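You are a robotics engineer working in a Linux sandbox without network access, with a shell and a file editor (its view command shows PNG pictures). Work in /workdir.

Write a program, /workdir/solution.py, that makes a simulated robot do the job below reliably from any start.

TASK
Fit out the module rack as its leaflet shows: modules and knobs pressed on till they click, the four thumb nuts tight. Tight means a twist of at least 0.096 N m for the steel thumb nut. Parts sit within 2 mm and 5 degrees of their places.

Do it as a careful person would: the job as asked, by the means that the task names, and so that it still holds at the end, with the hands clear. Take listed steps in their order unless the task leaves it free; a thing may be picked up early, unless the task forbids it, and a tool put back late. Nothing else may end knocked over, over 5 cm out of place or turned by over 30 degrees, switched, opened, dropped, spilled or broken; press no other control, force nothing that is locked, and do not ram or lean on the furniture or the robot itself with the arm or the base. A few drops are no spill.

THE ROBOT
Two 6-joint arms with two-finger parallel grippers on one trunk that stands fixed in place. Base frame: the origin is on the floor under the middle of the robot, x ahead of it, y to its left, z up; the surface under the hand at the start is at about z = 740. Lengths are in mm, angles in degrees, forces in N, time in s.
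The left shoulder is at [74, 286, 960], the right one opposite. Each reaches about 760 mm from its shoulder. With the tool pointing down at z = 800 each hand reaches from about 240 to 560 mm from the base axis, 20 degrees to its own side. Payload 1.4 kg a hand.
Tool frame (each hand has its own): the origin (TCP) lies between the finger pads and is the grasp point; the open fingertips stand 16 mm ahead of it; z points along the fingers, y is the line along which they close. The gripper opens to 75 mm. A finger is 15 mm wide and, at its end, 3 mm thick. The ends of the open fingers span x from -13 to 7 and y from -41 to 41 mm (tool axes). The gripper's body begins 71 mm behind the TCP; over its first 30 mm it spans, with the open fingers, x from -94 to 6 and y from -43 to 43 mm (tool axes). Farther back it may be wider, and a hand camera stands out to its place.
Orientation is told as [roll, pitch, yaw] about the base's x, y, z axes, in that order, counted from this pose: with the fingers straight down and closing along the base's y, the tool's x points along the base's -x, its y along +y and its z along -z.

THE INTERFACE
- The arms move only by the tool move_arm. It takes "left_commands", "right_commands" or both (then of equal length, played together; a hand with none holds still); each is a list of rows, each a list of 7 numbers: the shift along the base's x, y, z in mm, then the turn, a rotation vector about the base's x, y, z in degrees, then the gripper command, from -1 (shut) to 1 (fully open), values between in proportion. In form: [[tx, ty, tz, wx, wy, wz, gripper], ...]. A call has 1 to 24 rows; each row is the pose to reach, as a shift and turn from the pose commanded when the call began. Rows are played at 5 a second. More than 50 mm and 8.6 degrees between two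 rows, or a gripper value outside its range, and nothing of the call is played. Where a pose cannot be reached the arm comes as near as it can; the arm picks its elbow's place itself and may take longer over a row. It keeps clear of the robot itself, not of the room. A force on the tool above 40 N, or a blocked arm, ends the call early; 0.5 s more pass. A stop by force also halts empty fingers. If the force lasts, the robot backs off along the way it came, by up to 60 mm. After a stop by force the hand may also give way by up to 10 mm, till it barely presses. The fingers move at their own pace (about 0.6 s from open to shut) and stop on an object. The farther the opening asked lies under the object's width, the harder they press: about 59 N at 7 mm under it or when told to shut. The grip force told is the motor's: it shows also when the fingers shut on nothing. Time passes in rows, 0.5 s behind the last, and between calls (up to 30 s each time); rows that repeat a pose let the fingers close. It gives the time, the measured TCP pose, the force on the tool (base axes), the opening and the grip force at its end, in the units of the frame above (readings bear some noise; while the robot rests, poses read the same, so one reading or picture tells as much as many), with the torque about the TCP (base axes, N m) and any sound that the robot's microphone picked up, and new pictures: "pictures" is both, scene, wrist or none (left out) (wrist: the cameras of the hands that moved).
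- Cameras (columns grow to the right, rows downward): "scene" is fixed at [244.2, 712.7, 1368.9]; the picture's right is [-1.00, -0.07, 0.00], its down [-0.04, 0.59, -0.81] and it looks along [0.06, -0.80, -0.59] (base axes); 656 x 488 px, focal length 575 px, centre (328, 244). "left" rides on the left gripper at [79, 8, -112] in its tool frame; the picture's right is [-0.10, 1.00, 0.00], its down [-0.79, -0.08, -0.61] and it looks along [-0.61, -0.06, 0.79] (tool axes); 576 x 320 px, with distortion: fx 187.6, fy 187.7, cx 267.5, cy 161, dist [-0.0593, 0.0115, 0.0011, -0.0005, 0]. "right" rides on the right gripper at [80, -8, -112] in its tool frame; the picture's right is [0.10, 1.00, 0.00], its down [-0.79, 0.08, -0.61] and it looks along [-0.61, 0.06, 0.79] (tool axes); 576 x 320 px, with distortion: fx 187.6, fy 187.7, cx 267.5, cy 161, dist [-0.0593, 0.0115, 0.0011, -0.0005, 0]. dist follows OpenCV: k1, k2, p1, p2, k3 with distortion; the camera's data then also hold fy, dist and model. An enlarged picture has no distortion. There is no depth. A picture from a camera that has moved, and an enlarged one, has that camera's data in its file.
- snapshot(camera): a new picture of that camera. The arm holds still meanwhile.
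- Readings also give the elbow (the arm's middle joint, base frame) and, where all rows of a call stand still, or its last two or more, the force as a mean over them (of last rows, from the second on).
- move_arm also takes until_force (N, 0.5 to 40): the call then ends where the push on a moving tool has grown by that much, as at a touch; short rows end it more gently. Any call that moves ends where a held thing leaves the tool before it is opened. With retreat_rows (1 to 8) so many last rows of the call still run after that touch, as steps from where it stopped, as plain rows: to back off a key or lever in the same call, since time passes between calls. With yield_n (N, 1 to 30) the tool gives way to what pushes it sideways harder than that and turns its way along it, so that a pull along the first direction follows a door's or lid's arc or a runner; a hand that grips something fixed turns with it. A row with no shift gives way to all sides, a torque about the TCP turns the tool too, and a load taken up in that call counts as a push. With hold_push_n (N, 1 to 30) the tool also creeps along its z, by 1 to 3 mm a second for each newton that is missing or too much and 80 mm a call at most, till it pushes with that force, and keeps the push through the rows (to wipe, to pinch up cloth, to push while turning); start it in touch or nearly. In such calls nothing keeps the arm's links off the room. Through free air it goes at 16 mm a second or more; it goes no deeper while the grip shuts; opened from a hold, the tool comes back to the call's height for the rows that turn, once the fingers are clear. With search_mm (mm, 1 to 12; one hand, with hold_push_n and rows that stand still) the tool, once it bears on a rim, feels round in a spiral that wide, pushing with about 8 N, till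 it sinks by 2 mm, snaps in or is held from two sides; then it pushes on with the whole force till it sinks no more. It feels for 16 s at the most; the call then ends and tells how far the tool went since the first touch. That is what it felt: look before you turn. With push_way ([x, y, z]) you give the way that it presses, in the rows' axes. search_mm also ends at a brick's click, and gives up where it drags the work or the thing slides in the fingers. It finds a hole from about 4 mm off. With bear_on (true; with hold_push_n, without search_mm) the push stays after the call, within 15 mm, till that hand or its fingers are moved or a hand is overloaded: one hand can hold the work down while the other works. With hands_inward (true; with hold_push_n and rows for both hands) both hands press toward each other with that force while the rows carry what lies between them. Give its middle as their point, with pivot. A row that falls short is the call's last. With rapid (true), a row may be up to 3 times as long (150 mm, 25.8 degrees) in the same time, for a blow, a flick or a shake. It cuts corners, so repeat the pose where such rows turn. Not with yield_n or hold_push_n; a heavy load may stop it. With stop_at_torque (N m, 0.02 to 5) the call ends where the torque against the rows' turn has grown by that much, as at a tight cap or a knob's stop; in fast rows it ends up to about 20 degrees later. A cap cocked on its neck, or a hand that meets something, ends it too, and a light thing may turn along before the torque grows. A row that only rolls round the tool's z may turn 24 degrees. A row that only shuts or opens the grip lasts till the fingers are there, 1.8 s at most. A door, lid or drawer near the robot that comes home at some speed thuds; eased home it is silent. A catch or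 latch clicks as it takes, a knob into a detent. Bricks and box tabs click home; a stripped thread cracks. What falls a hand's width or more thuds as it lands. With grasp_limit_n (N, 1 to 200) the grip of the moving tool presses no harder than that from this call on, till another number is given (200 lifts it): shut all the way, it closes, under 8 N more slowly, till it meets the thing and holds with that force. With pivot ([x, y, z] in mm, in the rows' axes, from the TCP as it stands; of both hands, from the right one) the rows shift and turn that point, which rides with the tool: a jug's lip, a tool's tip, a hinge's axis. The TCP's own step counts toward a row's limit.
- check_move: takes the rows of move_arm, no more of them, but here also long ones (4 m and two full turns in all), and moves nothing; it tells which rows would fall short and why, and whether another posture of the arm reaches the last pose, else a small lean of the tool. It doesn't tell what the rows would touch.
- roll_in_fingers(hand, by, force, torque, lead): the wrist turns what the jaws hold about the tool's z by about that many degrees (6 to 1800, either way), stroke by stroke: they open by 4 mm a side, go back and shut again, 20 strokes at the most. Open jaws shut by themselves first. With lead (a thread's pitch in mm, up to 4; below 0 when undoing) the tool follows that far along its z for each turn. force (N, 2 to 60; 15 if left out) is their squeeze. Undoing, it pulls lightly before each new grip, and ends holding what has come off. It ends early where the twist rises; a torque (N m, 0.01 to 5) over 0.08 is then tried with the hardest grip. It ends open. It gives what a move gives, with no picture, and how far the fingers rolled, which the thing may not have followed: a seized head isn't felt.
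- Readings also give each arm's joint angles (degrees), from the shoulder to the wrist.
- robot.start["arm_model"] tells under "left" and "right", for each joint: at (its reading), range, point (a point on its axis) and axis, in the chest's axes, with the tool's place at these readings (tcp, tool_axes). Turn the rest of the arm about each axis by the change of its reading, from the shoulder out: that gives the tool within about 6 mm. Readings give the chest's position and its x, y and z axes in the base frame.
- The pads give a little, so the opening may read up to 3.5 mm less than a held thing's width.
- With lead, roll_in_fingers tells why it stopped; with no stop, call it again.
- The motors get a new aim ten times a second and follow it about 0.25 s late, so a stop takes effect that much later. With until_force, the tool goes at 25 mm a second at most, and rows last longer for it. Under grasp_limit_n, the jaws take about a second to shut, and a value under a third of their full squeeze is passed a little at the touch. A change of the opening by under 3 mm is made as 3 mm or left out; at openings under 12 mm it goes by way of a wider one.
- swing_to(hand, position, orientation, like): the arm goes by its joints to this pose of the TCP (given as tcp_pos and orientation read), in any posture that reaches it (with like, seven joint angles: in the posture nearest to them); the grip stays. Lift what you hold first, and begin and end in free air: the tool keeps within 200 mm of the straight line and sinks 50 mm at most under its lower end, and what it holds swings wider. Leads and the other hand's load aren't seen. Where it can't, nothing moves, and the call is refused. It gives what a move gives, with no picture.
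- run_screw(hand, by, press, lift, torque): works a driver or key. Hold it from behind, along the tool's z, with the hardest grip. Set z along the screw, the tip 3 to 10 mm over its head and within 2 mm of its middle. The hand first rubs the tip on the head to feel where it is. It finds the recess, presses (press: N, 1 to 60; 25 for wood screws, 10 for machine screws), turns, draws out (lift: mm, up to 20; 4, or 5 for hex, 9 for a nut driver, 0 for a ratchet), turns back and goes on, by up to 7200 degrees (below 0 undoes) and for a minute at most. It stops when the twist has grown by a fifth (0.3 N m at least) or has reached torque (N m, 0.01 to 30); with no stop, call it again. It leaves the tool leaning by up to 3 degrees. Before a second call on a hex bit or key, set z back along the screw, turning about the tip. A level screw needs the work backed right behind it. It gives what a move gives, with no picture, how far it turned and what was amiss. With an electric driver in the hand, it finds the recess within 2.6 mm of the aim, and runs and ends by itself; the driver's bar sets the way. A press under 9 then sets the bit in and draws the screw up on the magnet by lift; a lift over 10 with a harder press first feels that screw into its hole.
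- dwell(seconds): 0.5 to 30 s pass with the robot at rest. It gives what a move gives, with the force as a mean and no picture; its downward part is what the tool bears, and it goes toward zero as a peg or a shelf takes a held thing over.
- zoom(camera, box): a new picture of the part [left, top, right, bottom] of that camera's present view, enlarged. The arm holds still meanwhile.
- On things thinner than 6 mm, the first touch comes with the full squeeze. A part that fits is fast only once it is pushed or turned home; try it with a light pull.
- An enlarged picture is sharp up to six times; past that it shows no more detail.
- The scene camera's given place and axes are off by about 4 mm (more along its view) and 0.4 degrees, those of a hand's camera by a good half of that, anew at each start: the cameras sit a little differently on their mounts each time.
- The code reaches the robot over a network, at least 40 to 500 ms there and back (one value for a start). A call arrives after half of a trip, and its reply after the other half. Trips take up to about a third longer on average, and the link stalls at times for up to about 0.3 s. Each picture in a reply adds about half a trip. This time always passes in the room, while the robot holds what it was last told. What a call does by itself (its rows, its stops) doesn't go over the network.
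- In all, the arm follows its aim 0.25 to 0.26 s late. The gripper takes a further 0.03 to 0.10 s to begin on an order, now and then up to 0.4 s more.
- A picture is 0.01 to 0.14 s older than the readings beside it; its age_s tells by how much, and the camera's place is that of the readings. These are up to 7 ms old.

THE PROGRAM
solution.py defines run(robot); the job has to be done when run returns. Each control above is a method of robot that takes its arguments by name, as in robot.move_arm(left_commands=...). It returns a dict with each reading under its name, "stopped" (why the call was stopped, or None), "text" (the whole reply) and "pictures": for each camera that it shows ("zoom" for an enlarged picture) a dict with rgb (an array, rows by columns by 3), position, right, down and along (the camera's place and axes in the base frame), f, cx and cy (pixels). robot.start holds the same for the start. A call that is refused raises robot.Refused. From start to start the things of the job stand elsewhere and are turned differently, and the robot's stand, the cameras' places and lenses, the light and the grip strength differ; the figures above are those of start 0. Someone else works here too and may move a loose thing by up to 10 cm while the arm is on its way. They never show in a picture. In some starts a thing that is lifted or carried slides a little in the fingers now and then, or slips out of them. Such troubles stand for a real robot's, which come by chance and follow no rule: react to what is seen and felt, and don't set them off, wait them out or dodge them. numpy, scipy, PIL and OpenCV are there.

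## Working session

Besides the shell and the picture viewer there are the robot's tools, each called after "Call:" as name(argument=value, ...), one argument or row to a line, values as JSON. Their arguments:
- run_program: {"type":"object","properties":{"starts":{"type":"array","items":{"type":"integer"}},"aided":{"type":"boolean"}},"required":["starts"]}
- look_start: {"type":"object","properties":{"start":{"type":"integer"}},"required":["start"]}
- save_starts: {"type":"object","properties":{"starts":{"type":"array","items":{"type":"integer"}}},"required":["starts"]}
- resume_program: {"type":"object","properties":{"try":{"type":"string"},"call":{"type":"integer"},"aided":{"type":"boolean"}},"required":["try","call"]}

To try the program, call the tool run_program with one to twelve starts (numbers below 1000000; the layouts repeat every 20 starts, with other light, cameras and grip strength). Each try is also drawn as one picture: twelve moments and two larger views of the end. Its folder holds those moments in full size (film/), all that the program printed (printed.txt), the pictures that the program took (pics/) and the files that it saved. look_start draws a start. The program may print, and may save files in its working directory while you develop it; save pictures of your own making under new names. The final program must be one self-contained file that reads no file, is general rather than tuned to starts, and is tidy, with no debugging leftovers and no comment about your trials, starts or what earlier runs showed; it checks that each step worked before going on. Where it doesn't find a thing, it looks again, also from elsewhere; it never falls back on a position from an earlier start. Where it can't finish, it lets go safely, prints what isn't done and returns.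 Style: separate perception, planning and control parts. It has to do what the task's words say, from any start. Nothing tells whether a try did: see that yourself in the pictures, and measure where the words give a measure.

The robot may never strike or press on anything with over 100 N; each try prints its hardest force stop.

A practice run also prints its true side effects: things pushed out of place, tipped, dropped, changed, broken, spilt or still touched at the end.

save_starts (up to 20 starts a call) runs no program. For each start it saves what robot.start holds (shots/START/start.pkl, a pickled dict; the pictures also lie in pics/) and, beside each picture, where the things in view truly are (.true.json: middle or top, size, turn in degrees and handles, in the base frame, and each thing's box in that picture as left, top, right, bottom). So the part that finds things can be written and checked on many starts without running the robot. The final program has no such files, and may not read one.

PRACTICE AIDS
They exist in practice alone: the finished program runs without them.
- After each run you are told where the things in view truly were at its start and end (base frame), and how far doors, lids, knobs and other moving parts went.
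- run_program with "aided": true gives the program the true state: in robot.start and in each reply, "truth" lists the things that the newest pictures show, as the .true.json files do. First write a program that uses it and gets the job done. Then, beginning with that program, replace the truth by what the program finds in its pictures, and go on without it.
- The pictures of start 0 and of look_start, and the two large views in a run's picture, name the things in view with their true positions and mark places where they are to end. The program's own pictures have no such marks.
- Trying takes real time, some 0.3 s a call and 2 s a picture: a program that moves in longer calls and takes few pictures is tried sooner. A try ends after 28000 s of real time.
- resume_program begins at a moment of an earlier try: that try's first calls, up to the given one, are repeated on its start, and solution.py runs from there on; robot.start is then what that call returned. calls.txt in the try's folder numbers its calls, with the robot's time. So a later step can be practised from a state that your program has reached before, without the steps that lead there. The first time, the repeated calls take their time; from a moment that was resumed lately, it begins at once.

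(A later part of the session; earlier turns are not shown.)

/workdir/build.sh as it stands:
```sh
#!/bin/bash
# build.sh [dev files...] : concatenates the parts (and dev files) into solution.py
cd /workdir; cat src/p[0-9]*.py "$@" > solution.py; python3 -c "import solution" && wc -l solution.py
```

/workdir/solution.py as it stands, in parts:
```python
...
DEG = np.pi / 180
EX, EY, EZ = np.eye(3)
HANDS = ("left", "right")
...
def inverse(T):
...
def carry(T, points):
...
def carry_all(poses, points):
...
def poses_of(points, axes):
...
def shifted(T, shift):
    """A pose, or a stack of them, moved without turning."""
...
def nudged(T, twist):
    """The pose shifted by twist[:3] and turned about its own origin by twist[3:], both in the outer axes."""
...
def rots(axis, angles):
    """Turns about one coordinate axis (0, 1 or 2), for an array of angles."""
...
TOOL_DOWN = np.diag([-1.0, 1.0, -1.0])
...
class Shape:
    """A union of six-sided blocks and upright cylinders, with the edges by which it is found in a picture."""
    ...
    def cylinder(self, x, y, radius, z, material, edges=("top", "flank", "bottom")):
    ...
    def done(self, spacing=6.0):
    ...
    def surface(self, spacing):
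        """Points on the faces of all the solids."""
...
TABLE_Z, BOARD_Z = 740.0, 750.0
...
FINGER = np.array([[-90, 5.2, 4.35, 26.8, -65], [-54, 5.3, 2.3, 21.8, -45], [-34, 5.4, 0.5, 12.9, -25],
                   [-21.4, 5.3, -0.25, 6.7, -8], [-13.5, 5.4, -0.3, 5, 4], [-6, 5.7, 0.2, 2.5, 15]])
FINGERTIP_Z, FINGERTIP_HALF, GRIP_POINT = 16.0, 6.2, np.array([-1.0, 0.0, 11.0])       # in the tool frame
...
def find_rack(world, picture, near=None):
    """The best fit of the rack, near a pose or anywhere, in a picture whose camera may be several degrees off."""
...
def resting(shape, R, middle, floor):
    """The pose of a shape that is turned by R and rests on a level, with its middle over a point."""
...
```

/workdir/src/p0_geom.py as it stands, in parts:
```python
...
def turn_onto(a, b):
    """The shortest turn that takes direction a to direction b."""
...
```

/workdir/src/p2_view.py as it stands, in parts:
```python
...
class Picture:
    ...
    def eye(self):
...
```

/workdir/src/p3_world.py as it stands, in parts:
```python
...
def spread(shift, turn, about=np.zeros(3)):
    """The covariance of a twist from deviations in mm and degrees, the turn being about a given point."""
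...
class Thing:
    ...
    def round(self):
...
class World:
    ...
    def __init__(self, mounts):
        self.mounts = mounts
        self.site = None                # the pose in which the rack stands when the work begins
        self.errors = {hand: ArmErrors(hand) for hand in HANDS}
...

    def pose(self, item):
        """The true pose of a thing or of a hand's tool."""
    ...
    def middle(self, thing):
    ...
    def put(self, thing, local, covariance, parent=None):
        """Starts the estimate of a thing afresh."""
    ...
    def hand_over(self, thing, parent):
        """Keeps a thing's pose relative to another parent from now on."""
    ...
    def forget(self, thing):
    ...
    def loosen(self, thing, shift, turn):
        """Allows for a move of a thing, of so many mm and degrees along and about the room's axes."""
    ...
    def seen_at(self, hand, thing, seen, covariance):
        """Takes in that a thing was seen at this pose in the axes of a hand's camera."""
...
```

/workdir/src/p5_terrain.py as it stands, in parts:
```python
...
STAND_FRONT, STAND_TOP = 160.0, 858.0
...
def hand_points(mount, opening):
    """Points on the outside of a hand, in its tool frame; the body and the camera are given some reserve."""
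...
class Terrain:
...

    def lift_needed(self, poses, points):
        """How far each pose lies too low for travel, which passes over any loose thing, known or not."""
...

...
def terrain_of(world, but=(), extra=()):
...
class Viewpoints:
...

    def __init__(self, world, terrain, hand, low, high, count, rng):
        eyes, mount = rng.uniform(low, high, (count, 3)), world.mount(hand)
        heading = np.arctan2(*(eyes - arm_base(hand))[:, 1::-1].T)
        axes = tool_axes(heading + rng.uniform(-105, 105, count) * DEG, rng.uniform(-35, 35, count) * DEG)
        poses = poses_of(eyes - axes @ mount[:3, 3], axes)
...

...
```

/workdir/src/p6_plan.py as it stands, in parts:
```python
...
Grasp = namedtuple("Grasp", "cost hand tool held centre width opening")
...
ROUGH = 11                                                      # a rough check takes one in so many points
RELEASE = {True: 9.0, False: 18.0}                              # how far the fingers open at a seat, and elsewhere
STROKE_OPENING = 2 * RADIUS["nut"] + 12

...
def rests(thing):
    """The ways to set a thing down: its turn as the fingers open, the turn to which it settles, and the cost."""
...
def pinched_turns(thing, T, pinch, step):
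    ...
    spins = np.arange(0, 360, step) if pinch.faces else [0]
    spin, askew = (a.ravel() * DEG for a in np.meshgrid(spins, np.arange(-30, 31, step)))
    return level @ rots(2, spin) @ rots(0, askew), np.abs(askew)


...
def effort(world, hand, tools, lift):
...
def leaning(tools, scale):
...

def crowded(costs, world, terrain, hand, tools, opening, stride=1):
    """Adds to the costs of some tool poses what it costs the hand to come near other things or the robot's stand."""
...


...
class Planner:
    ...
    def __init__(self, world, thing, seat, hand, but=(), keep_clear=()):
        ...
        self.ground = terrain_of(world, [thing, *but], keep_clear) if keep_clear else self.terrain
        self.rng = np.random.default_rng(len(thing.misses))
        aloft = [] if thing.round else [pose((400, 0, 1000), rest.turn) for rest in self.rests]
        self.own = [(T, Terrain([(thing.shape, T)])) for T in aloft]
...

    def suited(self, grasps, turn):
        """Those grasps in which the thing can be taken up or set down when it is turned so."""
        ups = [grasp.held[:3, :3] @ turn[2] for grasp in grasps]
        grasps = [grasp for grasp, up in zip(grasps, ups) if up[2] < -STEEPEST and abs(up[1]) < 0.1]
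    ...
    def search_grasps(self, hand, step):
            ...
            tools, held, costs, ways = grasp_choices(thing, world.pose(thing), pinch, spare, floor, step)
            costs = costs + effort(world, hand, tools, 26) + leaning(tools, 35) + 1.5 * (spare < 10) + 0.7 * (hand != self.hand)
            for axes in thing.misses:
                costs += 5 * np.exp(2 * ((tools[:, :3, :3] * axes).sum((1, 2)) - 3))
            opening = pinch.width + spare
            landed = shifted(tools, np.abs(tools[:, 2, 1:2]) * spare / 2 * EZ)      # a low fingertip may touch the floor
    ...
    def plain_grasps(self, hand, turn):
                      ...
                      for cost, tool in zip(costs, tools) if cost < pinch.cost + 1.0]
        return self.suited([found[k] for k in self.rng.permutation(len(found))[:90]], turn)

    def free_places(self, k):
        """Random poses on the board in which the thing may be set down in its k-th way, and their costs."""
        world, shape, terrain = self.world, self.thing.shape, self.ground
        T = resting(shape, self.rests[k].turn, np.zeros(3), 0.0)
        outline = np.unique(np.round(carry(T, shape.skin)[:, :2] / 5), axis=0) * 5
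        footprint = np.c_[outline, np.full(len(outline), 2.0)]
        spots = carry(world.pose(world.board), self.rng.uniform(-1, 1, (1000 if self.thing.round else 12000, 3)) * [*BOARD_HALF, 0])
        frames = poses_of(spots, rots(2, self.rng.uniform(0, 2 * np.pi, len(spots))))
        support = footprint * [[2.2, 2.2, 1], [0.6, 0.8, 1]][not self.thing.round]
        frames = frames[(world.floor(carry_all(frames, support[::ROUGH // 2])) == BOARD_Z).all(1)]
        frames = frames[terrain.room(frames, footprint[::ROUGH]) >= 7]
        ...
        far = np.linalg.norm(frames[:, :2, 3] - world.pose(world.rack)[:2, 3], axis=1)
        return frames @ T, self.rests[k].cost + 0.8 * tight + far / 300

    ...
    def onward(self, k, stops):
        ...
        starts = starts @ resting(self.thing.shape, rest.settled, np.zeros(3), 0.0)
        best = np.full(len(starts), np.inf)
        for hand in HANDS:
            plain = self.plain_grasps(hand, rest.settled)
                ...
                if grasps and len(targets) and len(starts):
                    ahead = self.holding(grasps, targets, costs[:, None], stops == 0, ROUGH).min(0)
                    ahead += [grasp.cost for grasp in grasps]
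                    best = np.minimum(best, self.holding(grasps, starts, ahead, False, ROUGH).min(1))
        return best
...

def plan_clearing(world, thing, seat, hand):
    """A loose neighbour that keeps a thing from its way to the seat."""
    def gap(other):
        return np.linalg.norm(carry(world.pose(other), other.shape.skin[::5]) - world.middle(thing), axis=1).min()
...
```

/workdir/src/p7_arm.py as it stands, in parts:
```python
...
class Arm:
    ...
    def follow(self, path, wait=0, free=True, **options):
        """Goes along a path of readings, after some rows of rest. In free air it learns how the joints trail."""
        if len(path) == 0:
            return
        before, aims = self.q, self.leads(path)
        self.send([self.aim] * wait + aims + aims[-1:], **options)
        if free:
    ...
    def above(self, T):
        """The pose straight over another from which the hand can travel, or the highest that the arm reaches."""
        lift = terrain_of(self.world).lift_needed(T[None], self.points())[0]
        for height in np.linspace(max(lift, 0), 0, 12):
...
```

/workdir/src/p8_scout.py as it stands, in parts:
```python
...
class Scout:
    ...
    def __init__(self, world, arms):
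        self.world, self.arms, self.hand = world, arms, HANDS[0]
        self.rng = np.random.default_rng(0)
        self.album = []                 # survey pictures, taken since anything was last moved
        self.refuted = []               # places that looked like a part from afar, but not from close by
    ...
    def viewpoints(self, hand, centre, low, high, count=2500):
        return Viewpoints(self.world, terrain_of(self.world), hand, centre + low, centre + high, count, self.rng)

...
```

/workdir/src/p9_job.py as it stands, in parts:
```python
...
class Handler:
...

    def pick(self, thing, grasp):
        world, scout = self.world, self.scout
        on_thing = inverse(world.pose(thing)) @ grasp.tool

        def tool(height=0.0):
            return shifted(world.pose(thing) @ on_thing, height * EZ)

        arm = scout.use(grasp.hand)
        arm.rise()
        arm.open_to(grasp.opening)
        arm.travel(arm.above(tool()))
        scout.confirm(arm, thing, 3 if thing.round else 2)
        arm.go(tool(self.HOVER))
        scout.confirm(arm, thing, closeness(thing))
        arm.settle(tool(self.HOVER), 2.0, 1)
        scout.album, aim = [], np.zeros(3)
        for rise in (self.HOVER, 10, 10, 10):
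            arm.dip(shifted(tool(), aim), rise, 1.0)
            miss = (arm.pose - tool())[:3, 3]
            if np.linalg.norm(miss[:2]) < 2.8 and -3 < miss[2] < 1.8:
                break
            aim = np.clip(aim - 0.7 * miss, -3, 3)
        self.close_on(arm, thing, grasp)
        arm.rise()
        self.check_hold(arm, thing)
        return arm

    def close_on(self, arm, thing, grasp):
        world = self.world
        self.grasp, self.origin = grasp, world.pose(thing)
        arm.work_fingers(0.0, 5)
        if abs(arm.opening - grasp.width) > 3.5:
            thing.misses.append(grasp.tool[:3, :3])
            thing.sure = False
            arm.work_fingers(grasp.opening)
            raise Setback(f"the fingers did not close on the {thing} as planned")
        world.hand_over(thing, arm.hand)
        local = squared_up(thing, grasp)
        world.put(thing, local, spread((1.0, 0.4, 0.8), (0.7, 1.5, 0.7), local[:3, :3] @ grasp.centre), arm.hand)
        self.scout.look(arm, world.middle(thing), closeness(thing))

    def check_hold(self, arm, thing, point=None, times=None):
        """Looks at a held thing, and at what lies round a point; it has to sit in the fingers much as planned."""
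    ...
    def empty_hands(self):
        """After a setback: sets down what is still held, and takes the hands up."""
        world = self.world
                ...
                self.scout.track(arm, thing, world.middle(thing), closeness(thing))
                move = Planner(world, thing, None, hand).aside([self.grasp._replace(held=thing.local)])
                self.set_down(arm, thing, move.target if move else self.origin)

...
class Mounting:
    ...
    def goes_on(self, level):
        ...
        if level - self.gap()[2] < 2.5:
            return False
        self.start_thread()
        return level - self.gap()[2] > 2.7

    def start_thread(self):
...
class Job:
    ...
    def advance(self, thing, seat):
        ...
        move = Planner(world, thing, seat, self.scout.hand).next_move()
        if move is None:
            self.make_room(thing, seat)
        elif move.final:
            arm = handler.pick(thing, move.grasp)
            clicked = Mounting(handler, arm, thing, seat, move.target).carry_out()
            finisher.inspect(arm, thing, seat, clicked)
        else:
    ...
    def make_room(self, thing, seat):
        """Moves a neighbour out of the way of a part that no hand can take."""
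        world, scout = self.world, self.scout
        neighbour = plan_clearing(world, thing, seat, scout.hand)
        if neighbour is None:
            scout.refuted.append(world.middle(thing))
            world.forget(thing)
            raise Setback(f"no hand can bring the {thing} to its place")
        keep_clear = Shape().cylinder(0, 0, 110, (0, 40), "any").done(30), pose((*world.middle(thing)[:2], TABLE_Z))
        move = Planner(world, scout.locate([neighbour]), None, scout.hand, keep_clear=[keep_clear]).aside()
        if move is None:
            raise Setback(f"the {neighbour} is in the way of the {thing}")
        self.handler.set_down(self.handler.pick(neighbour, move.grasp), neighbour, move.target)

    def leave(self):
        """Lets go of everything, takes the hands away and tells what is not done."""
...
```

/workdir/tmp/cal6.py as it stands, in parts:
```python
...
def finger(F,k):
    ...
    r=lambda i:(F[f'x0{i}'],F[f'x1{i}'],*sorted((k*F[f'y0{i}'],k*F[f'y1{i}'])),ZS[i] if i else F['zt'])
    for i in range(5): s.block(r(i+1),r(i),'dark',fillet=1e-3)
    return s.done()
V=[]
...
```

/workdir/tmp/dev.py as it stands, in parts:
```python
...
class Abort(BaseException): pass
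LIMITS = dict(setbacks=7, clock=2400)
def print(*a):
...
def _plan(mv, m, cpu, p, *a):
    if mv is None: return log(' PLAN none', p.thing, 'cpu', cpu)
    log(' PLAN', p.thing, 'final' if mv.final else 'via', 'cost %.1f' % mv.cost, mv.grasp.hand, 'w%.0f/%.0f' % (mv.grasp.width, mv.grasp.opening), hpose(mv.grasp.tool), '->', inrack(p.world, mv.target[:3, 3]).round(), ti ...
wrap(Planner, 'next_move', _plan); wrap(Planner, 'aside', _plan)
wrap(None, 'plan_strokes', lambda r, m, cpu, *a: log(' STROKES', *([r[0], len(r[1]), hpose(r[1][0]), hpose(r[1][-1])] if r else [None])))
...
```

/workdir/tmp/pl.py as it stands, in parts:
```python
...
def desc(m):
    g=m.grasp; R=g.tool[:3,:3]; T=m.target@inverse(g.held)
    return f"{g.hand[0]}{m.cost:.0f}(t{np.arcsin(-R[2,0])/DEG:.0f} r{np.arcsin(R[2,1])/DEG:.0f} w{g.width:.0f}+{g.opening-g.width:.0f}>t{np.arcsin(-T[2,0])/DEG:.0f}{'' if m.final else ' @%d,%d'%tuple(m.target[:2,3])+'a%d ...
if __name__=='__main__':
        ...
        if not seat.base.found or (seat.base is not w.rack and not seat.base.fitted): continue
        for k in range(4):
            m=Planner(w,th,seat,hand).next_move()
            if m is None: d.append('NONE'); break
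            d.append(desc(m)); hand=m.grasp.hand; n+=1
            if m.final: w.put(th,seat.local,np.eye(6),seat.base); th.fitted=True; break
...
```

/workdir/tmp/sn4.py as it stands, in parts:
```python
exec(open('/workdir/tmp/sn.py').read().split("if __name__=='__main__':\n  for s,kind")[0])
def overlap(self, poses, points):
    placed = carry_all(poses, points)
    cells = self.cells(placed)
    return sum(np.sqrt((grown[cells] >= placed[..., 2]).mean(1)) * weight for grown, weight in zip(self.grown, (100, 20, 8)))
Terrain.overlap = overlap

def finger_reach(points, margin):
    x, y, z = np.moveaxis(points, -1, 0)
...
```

```bash
cd /workdir/tmp; export OPENBLAS_NUM_THREADS=1; cat ed1.py; cat > ed2.py <<'E'
from ed1 import sub
# --- terrain
sub('p5_terrain.py', '''    def lift_needed(self, poses, points):''', '''    def overlap(self, poses, points):
        """A cost for each pose of a body that grows with how much of it comes near anything, or runs into it."""
        placed = carry_all(poses, points)
        cells, z = self.cells(placed), placed[..., 2]
        return sum(weight * np.sqrt((grown[cells] >= z).mean(1)) for weight, grown in zip((100, 20, 8, 3), self.grown))

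    def lift_needed(self, poses, points):''')
# --- world rng
sub('p3_world.py', '''        self.mounts = mounts
''', '''        self.mounts, self.rng = mounts, np.random.default_rng(0)
''')
sub('p8_scout.py', '''        self.rng = np.random.default_rng(0)
''', '')
sub('p8_scout.py', '''centre + low, centre + high, count, self.rng)''', '''centre + low, centre + high, count)''')
sub('p5_terrain.py', '''    def __init__(self, world, terrain, hand, low, high, count, rng):
        eyes, mount = rng.uniform(low, high, (count, 3)), world.mount(hand)''', '''    def __init__(self, world, terrain, hand, low, high, count):
        uniform, mount = world.rng.uniform, world.mount(hand)
        eyes = uniform(low, high, (count, 3))''')
sub('p5_terrain.py', '''heading + rng.uniform(-105, 105, count) * DEG, rng.uniform(-35, 35, count) * DEG)''', '''heading + uniform(-105, 105, count) * DEG, uniform(-35, 35, count) * DEG)''')
# --- planner
sub('p6_plan.py', '''np.arange(-30, 31, step)''', '''np.arange(-15, 16, step)''')
sub('p6_plan.py', '''        self.rng = np.random.default_rng(len(thing.misses))
''', '')
sub('p6_plan.py', '''self.rng.permutation''', '''self.world.rng.permutation''')
sub('p6_plan.py', '''def crowded(costs''', '''def repeating(tools, thing):
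    """What it costs to try a thing again with the hand turned much as when it failed."""
    return sum(5 * np.exp(2 * ((tools[:, :3, :3] * axes).sum((1, 2)) - 3)) for axes in thing.misses)


def crowded(costs''')
sub('p6_plan.py', '''            costs = costs + effort(world, hand, tools, 26) + leaning(tools, 35) + 1.5 * (spare < 10) + 0.7 * (hand != self.hand)
            for axes in thing.misses:
                costs += 5 * np.exp(2 * ((tools[:, :3, :3] * axes).sum((1, 2)) - 3))
''', '''            costs += effort(world, hand, tools, 26) + leaning(tools, 35) + repeating(tools, thing)
            costs += 1.5 * (spare < 10) + 0.7 * (hand != self.hand)
''')
sub('p6_plan.py', '''    def free_places(self, k):
        """Random poses on the board in which the thing may be set down in its k-th way, and their costs."""
        world, shape, terrain = self.world, self.thing.shape, self.ground
        T = resting(shape, self.rests[k].turn, np.zeros(3), 0.0)
''', '''    def free_places(self, k):
        """The places at which the thing may be set down in its k-th way, and their costs."""
        targets, costs = self.draw_places(self.rests[k].turn)
        return targets, costs + self.rests[k].cost

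    def draw_places(self, turn):
        """Random poses on the board in which the thing, turned so, has room; and their costs."""
        world, shape, terrain, uniform = self.world, self.thing.shape, self.ground, self.world.rng.uniform
        T = resting(shape, turn, np.zeros(3), 0.0)
''')
sub('p6_plan.py', '''self.rng.uniform(-1, 1, (1000''', '''uniform(-1, 1, (1000''')
sub('p6_plan.py', '''self.rng.uniform(0, 2 * np.pi, len(spots))''', '''uniform(0, 2 * np.pi, len(spots))''')
sub('p6_plan.py', '''self.rests[k].cost + 0.8 * tight + far / 300''', '''0.8 * tight + far / 300''')
sub('p6_plan.py', '''        best = np.full(len(starts), np.inf)
''', '''        best, stride = np.full(len(starts), np.inf), ROUGH if self.thing.round else 1
''')
sub('p6_plan.py', '''costs[:, None], stops == 0, ROUGH).min(0)''', '''costs[:, None], stops == 0, ROUGH if stops else stride).min(0)''')
sub('p6_plan.py', '''self.holding(grasps, starts, ahead, False, ROUGH).min(1))''', '''self.holding(grasps, starts, ahead, False, stride).min(1))''')
sub('p6_plan.py', '''        """Those grasps in which the thing can be taken up or set down when it is turned so."""
''', '''        """Those grasps in which the thing can be taken up or set down when it is turned so; all, if no turn is given."""
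        if turn is None:
            return grasps
''')
sub('p6_plan.py', '''

def plan_clearing(''', '''
    def as_taken(self, grasp, turn):
        """The best move that lets a held thing go just over a free place, leaning as it did when it was taken up."""
        targets, costs = self.draw_places(turn)
        return self.best_move([[grasp]], [(None, shifted(targets, 4 * EZ), costs)], False)


def finger_reach(points, margin):
    """For points in the frames of some tools: how far out each finger meets them, if it is larger by a margin."""
    x, y, z = np.moveaxis(points, -1, 0)
    between = (x > np.interp(z, FINGER[:, 4], FINGER[:, 0]) - margin) & (x < FINGER[-1, 1] + margin)
    return np.where(between & (z < FINGERTIP_Z + 1.5 * margin), [-y, y], -99.0)


class Snatching:
    """Searches grips of any lean, which hold a thing by friction alone, just as it lies."""

    def __init__(self, world, thing, hand):
        self.world, self.thing, self.hand, self.terrain = world, thing, hand, terrain_of(world)
        self.skin = carry(world.pose(thing), thing.shape.surface(2.0 if thing.round else 4.0))

    def overlap(self, tools, opening, stride=1):
        return self.terrain.overlap(tools, hand_points(self.world.mount(self.hand), opening)[::stride])

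    def first_guesses(self, count=12000):
        world, shape, uniform = self.world, self.thing.shape, self.world.rng.uniform
        heading, spin = uniform(-np.pi, np.pi, (2, count))
        axes = rots(2, heading) @ rots(1, np.arccos(uniform(0.45, 1, count))) @ rots(2, spin) @ TOOL_DOWN
        anchors = shape.middle + uniform(-1, 1, (count, 3)) * np.minimum(0.3 * (shape.high - shape.low), 30)
        tools = poses_of(carry(world.pose(self.thing), anchors) - axes @ GRIP_POINT, axes)
        tools = tools[np.isfinite(effort(world, self.hand, tools, 26))]
        return tools[np.argsort(self.overlap(tools, 30 if self.thing.round else 70, ROUGH))[:500]]

    def rated(self, tools):
        """The grasps that come of closing the fingers at some tool poses, each after its cost with all overlap counted."""
        world, thing, into_thing = self.world, self.thing, inverse(self.world.pose(self.thing))
        points = (self.skin - tools[:, None, :3, 3]) @ tools[:, :3, :3]
        inner, reach, outer = (finger_reach(points, margin) for margin in (-2.5, 0.0, 2.0))
        weights = np.exp((reach - reach.max(2, keepdims=True)) / 0.7)
        contacts = (weights[..., None] * points).sum(2) / weights.sum(2)[..., None]
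        widths, centres = reach.max(2).sum(0), contacts.mean(0)
        openings = 4 * np.ceil((outer.max(2) + [centres[:, 1], -centres[:, 1]]).max(0) / 2) + 8
        middles = np.einsum("nij,nj->ni", tools[:, :3, :3], centres) + tools[:, :3, 3]
        tools = shifted(tools, centres[:, 1:2] * tools[:, :3, 1])
        brink = np.minimum(widths - inner.max(2).sum(0), 8)         # how much of the width only the pads' rims hold
        slant = np.linalg.norm((contacts[1] - contacts[0])[:, ::2], axis=1) / np.maximum(widths, 1)
        arm = np.linalg.norm((middles - world.middle(thing))[:, :2], axis=1)
        costs = effort(world, self.hand, tools, 26) + repeating(tools, thing) + brink ** 2 / 2 + (slant / 0.3) ** 2 + (arm / 15) ** 2
        rated = []
        for opening in np.unique(openings[openings <= 75]):
            some = np.flatnonzero((openings == opening) & (widths > 6) & np.isfinite(costs))
            rated += [(costs[k] + overlap, Grasp(costs[k], self.hand, tools[k], inverse(into_thing @ tools[k]),
                                                 carry(into_thing, middles[k]), widths[k], opening))
                      for k, overlap in zip(some, self.overlap(tools[some], opening))]
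        return rated

    def grasps(self):
        """Improves the first guesses by ever smaller random changes."""
        found, tools = [], self.first_guesses()
        for scale in np.geomspace(3, 0.6, 12):
            found = sorted(found + self.rated(tools), key=lambda rated: rated[0])[:30] if len(tools) else found
            tools = np.array([nudged(grasp.tool, scale * self.world.rng.normal(0, np.repeat([0.8, 2 * DEG], 3)))
                              for _, grasp in found for _ in range(12)])
        return [grasp._replace(cost=crowded(np.array([grasp.cost]), self.world, self.terrain, self.hand, grasp.tool[None],
                                            grasp.opening)[0]) for _, grasp in found]


def plan_snatch(world, thing, rival=np.inf):
    """The best grip by friction alone on a thing, if it is clearly better than a pinch of the given cost."""
    limit = rival - (6 if thing.round else 11)
    grasps = [grasp for hand in HANDS for grasp in Snatching(world, thing, hand).grasps()] if limit > 0 else []
    return min((grasp for grasp in grasps if grasp.cost < limit), key=lambda grasp: grasp.cost, default=None)


def plan_clearing(''')
# --- arm
sub('p7_arm.py', '''        """Goes along a path of readings, after some rows of rest. In free air it learns how the joints trail."""''',
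'''        """Goes along a path of readings, after some rows of rest.

        In free air it then waits for the arm to stop swaying, and learns how the joints trail.
        """''')
sub('p7_arm.py', '''aims + aims[-1:], **options)''', '''aims + aims[-1:] * (4 if free else 1), **options)''')
sub('p7_arm.py', '''        """The pose straight over another from which the hand can travel, or the highest that the arm reaches."""
''', '''        """The pose over another, clear of the stand, from which the hand can travel; or the highest that it reaches."""
        T = shifted(T, max(STAND_FRONT + 40 - T[0, 3], 0) * EX)
''')
# --- scout
sub('p8_scout.py', '''        world = self.world
        for picture in self.overviews(scene):
            fit = find_rack(world, picture)
            if fit and fit.score > self.LIKELY:
                break
        else:
            raise Setback("the rack is not to be seen")
''', '''        world, fits = self.world, []
        for picture in self.overviews(scene):
            fits += filter(None, [find_rack(world, picture)])
            if fits and fits[-1].score > self.CERTAIN:
                break
        fit = max(fits, key=lambda fit: fit.score, default=None)
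        if fit is None or fit.score < self.LIKELY:
            raise Setback("the rack is not to be seen")
''')
sub('p8_scout.py', '''            return False
        world.seen_at(''', '''            return False
        if np.linalg.norm((fit.T - world.pose(world.rack))[:2, 3]) > 90:
            world.loosen(world.rack, (150, 150, 0), (0, 0, 15))
        world.seen_at(''')
# --- job
sub('p9_job.py', '''    def pick(self, thing, grasp):
        world, scout = self.world, self.scout
''', '''    def pick(self, thing, grasp):
        """Takes a part up in a pinch, which squares it up between the pads."""
        world, arm = self.world, self.reach_for(thing, grasp)
        self.close_on(arm, thing, grasp, 3.5)
        local = squared_up(thing, grasp)
        world.put(thing, local, spread((1.0, 0.4, 0.8), (0.7, 1.5, 0.7), local[:3, :3] @ grasp.centre), arm.hand)
        self.scout.look(arm, world.middle(thing), closeness(thing))
        arm.rise()
        self.check_hold(arm, thing)
        return arm

    def snatch(self, thing, grasp):
        """Brings a part to a free place in a grip that holds by friction alone."""
        arm = self.reach_for(thing, grasp)
        self.close_on(arm, thing, grasp, grasp.width / 2)
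        self.world.loosen(thing, 1.5, 5)
        self.scout.track(arm, thing, self.world.middle(thing), closeness(thing))
        self.empty_hands()

    def reach_for(self, thing, grasp):
        """Brings the open fingers down round a part."""
        world, scout = self.world, self.scout
''')
sub('p9_job.py', '''        self.close_on(arm, thing, grasp)
        arm.rise()
        self.check_hold(arm, thing)
        return arm

    def close_on(self, arm, thing, grasp):''', '''        return arm

    def close_on(self, arm, thing, grasp, leeway):''')
sub('p9_job.py', '''grasp.width) > 3.5:''', '''grasp.width) > leeway:''')
sub('p9_job.py', '''        world.hand_over(thing, arm.hand)
        local = squared_up(thing, grasp)
        world.put(thing, local, spread((1.0, 0.4, 0.8), (0.7, 1.5, 0.7), local[:3, :3] @ grasp.centre), arm.hand)
        self.scout.look(arm, world.middle(thing), closeness(thing))

    def check_hold''', '''        world.hand_over(thing, arm.hand)

    def check_hold''')
sub('p9_job.py', '''        """After a setback: sets down what is still held, and takes the hands up."""''', '''        """Takes the hands up, and sets down at a free place what they still hold."""''')
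sub('p9_job.py', '''                move = Planner(world, thing, None, hand).aside([self.grasp._replace(held=thing.local)])
''', '''                planner, grasp = Planner(world, thing, None, hand), self.grasp._replace(held=thing.local)
                move = planner.aside([grasp]) or planner.as_taken(grasp, self.origin[:3, :3])
''')
sub('p9_job.py', '''        if move is None:
            self.make_room(thing, seat)
        elif move.final:''', '''        if move is None:
            return self.make_room(thing, seat)
        snatch = plan_snatch(world, thing, move.grasp.cost)
        if snatch:
            handler.snatch(thing, snatch)
        elif move.final:''')
sub('p9_job.py', '''        """Moves a neighbour out of the way of a part that no hand can take."""
        world, scout = self.world, self.scout
        neighbour = plan_clearing(world, thing, seat, scout.hand)
        if neighbour is None:
            scout.refuted.append(world.middle(thing))
            world.forget(thing)
            raise Setback(f"no hand can bring the {thing} to its place")
        keep_clear = Shape().cylinder(0, 0, 110, (0, 40), "any").done(30), pose((*world.middle(thing)[:2], TABLE_Z))
        move = Planner(world, scout.locate([neighbour]), None, scout.hand, keep_clear=[keep_clear]).aside()
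        if move is None:
            raise Setback(f"the {neighbour} is in the way of the {thing}")
        self.handler.set_down(self.handler.pick(neighbour, move.grasp), neighbour, move.target)
''', '''        """For a part that no hand can pinch: moves a neighbour out of its way, or else snatches the part away."""
        world, scout, handler = self.world, self.scout, self.handler
        neighbour = plan_clearing(world, thing, seat, scout.hand)
        if neighbour:
            keep_clear = Shape().cylinder(0, 0, 110, (0, 40), "any").done(30), pose((*world.middle(thing)[:2], TABLE_Z))
            move = Planner(world, scout.locate([neighbour]), None, scout.hand, keep_clear=[keep_clear]).aside()
            if move:
                return handler.set_down(handler.pick(neighbour, move.grasp), neighbour, move.target)
        snatch = plan_snatch(world, thing) if thing.found else None
        if snatch is None:
            thing.sure = False
            raise Setback(f"no hand can bring the {thing} to its place")
        handler.snatch(thing, snatch)
''')
E
python3 ed2.py; cd ..; ./build.sh; grep -n "rng" solution.py | cut -c1-150
```

```text
import re
def sub(f,a,b,n=1):
    p='/workdir/src/'+f; s=open(p).read(); assert s.count(a)>=1,(f,a); assert n==0 or s.count(a)==n,(f,a,s.count(a)); open(p,'w').write(s.replace(a,b))
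2738 solution.py
712:        self.mounts, self.rng = mounts, np.random.default_rng(0)
1320:        uniform, mount = world.rng.uniform, world.mount(hand)
1524:        return self.suited([found[k] for k in self.world.rng.permutation(len(found))[:90]], turn)
1533:        world, shape, terrain, uniform = self.world, self.thing.shape, self.ground, self.world.rng.uniform
1639:        world, shape, uniform = self.world, self.thing.shape, self.world.rng.uniform
1675:            tools = np.array([nudged(grasp.tool, scale * self.world.rng.normal(0, np.repeat([0.8, 2 * DEG], 3)))
```

```bash
cd /workdir/tmp; export OPENBLAS_NUM_THREADS=1; python3 --version; cat > ed2.py <<'E'
from ed1 import sub
s=open('/workdir/src/p9_job.py').read()
a=s.index('        world, scout, handler = self.world, self.scout, self.handler\n        neighbour = plan_clearing'); b=s.index('    def leave(self):')
new='''        world, scout, handler, place = self.world, self.scout, self.handler, self.world.middle(thing)
        neighbour = plan_clearing(world, thing, seat, scout.hand)
        if neighbour:
            keep_clear = Shape().cylinder(0, 0, 110, (0, 40), "any").done(30), pose((*place[:2], TABLE_Z))
            move = Planner(world, scout.locate([neighbour]), None, scout.hand, keep_clear=[keep_clear]).aside()
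            if move:
                return handler.set_down(handler.pick(neighbour, move.grasp), neighbour, move.target)
        snatch = plan_snatch(world, thing) if thing.found else None
        if snatch is None:
            scout.refuted.append(place)
            world.forget(thing)
            raise Setback(f"no hand can bring the {thing} to its place")
        handler.snatch(thing, snatch)

'''
open('/workdir/src/p9_job.py','w').write(s[:a]+new+s[b:])
s=open('pl.py').read()
s=s.replace('''            if m is None: d.append('NONE'); break
''','''            sn=plan_snatch(w,th,m.grasp.cost if m else np.inf)
            if sn:
                mv=Planner(w,th,None,sn.hand); mv=mv.aside([sn]) or mv.as_taken(sn,w.pose(th)[:3,:3])
                d.append('SNATCH%.1f/%s '%(sn.cost,m and round(m.grasp.cost,1))+desc(mv)); n+=1
                r=min(rests(th),key=lambda r:abs(r.turn[2,2]-mv.target[2,2]) if th.round else np.abs(r.turn[2]-mv.target[2,:3]).sum())
                w.put(th,resting(th.shape,turn_onto(mv.target[:3,:3]@(r.turn[2] if not th.round else mv.target[2,:3]),EZ)@mv.target[:3,:3],carry(mv.target,th.shape.middle),750),np.eye(6)); continue
            if m is None: d.append('NONE'); break
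''').replace("{m.cost:.0f}(t","{m.cost:.0f}/{g.cost:.0f}(t").replace('range(4):\n            m=','range(5):\n            m=')
open('pl.py','w').write(s)
E
python3 ed2.py; cd ..; ./build.sh; (python3 tmp/pl.py 0 0 1 2 3 4 5 6 7 8 9 > tmp/o1.txt 2>&1 &  python3 tmp/pl.py 0 10 11 12 13 14 15 16 17 18 19 > tmp/o2.txt 2>&1; wait); cat tmp/o1.txt tmp/o2.txt | grep -v unknown | grep -E "^[0-9]|SNATCH|NONE|/([5-9]|[1-9][0-9])\(|Error|line" | cut -c1-250
```

```text
Python 3.13.15
2739 solution.py
0 (411, -30) moves 21 cpu 7
    green small knob[170 267 748]: SNATCH1.4/11.8 l3/1(t-22 r3 w16+12>t-22 @210,249a90) l10/2(t-30 r0 w16+16>t40 @305,109a20) r2/1(t7 r0 w16+16>t7)
1 (461, 20) moves 17 cpu 4
2 (461, 120) moves 18 cpu 6
    thumb nut[577  18 749]: SNATCH1.2/7.3 r3/1(t47 r16 w20+12>t47 @528,-49a90) r12/3(t30 r0 w18+16>t-40 @378,-37a20) l1/1(t8 r-0 w18+16>t7)
3 (411, 70) moves 20 cpu 5
4 (561, 20) moves 20 cpu 5
5 (511, 20) moves 18 cpu 4
6 (461, 20) moves 21 cpu 6
7 (511, 20) moves 23 cpu 8
    blue module[554 176 770]: l27/5(t2 r-0 w8+13>t2 @331,204a88) l14/4(t-35 r-0 w8+13>t52 @349,211a0) l4/0(t22 r0 w26+13>t22)
    blue large knob[638  50 751]: SNATCH4.3/None l6/4(t42 r-23 w27+9>t42 @508,157a90) l11/2(t-14 r-15 w21+16>t55 @500,194a20) l2/0(t15 r0 w21+16>t15)
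8 (461, 120) moves 20 cpu 5
9 (511, 20) moves 18 cpu 3
10 (561, -30) moves 20 cpu 6
    green module[502 236 770]: l24/3(t2 r-0 w8+13>t2 @479,271a88) r19/5(t50 r0 w8+13>t-38 @526,-265a0) r5/0(t30 r0 w26+13>t30)
    green large knob[ 311 -279  751]: l18/7(t-13 r30 w21+16>t55 @359,-191a20) r3/1(t22 r-0 w21+16>t22)
11 (511, -80) moves 18 cpu 4
12 (511, -30) moves 20 cpu 7
    red module[ 601 -302  770]: r17/5(t43 r0 w8+13>t-45 @348,-93a0) l4/1(t22 r0 w26+13>t22)
    yellow module[ 538 -166  770]: r29/10(t22 r2 w53+9>t22 @538,-220a88) r14/3(t50 r0 w8+13>t-38 @517,-256a0) r4/0(t22 r0 w26+13>t22)
    thumb nut[614  47 756]: l10/8(t25 r-15 w18+16>t26)
13 (511, 20) moves 25 cpu 9
    yellow module[ 543 -127  770]: r16/5(t-35 r-0 w8+13>t52 @545,-178a0) r5/0(t30 r0 w26+13>t30)
    thumb nut[627 -15 749]: SNATCH5.2/None r7/5(t36 r23 w20+12>t36 @521,-130a90) r16/1(t15 r-0 w18+16>t15 @466,-118a90) r9/1(t-22 r0 w18+16>t48 @495,-136a20) r1/0(t15 r0 w18+16>t15)
14 (511, 70) moves 20 cpu 5
    thumb nut[643 -72 746]: r23/6(t45 r-0 w18+16>t-31 @365,-83a104) r9/1(t-30 r-0 w18+16>t40 @370,-56a20) l2/1(t15 r-0 w18+16>t15)
15 (461, 20) moves 25 cpu 11
    blue module[435 164 770]: l21/11(t50 r0 w8+9>t-38 @294,256a0) l3/0(t15 r0 w26+13>t15)
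    thumb nut[592  -7 746]: SNATCH2.6/10.9 l14/3(t54 r4 w19+9>t54 @346,113a180) l21/5(t-37 r0 w18+16>t52 @327,101a90) l9/1(t-30 r0 w18+16>t40 @341,98a20) l1/0(t15 r-0 w18+16>t15)
16 (461, -30) moves 21 cpu 5
17 (461, -30) moves 16 cpu 3
18 (511, 70) moves 21 cpu 6
19 (461, -80) moves 18 cpu 5
    red module[ 535 -364  770]: r15/5(t35 r0 w8+13>t-52 @504,-362a0) r2/0(t15 r0 w26+13>t15)
    thumb nut[557 -14 756]: SNATCH3.1/9.9 r5/3(t19 r14 w20+12>t19 @471,-237a0) r1/1(t7 r0 w18+16>t7)
```

```bash
cd /workdir/tmp; cat > ed2.py <<'E'
from ed1 import sub
sub('p6_plan.py','''        targets, costs = self.draw_places(turn)
''','''        targets, costs = self.draw_places(turn)
        costs += np.abs(targets[:, 0, 3] - HANDY_X) / 50
''')
sub('p6_plan.py','''STROKE_OPENING = ''','''HANDY_X = 350.0                                                 # so far ahead the hands can lean in most ways
STROKE_OPENING = ''')
s=open('dev.py').read()
s=s.replace("clock=2400","clock=3400").replace("wrap(Planner, 'aside', _plan)","wrap(Planner, 'aside', _plan); wrap(Planner, 'as_taken', _plan)\nwrap(None, 'plan_snatch', lambda g, m, cpu, w, t, *a: (g or cpu > 0.2) and log(' SNATCH', t, *a, *([g.hand, 'cost', g.cost, 'w%.0f/%.0f' % (g.width, g.opening), hpose(g.tool)] if g else [None])))")
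s=s.replace("'cost %.1f' % mv.cost,","'cost %.1f/%.1f' % (mv.cost, mv.grasp.cost),")
open('dev.py','w').write(s)
E
python3 ed2.py; cd ..; ./build.sh tmp/dev.py; cp solution.py tmp/solution_028.py
```

```text
2832 solution.py
```

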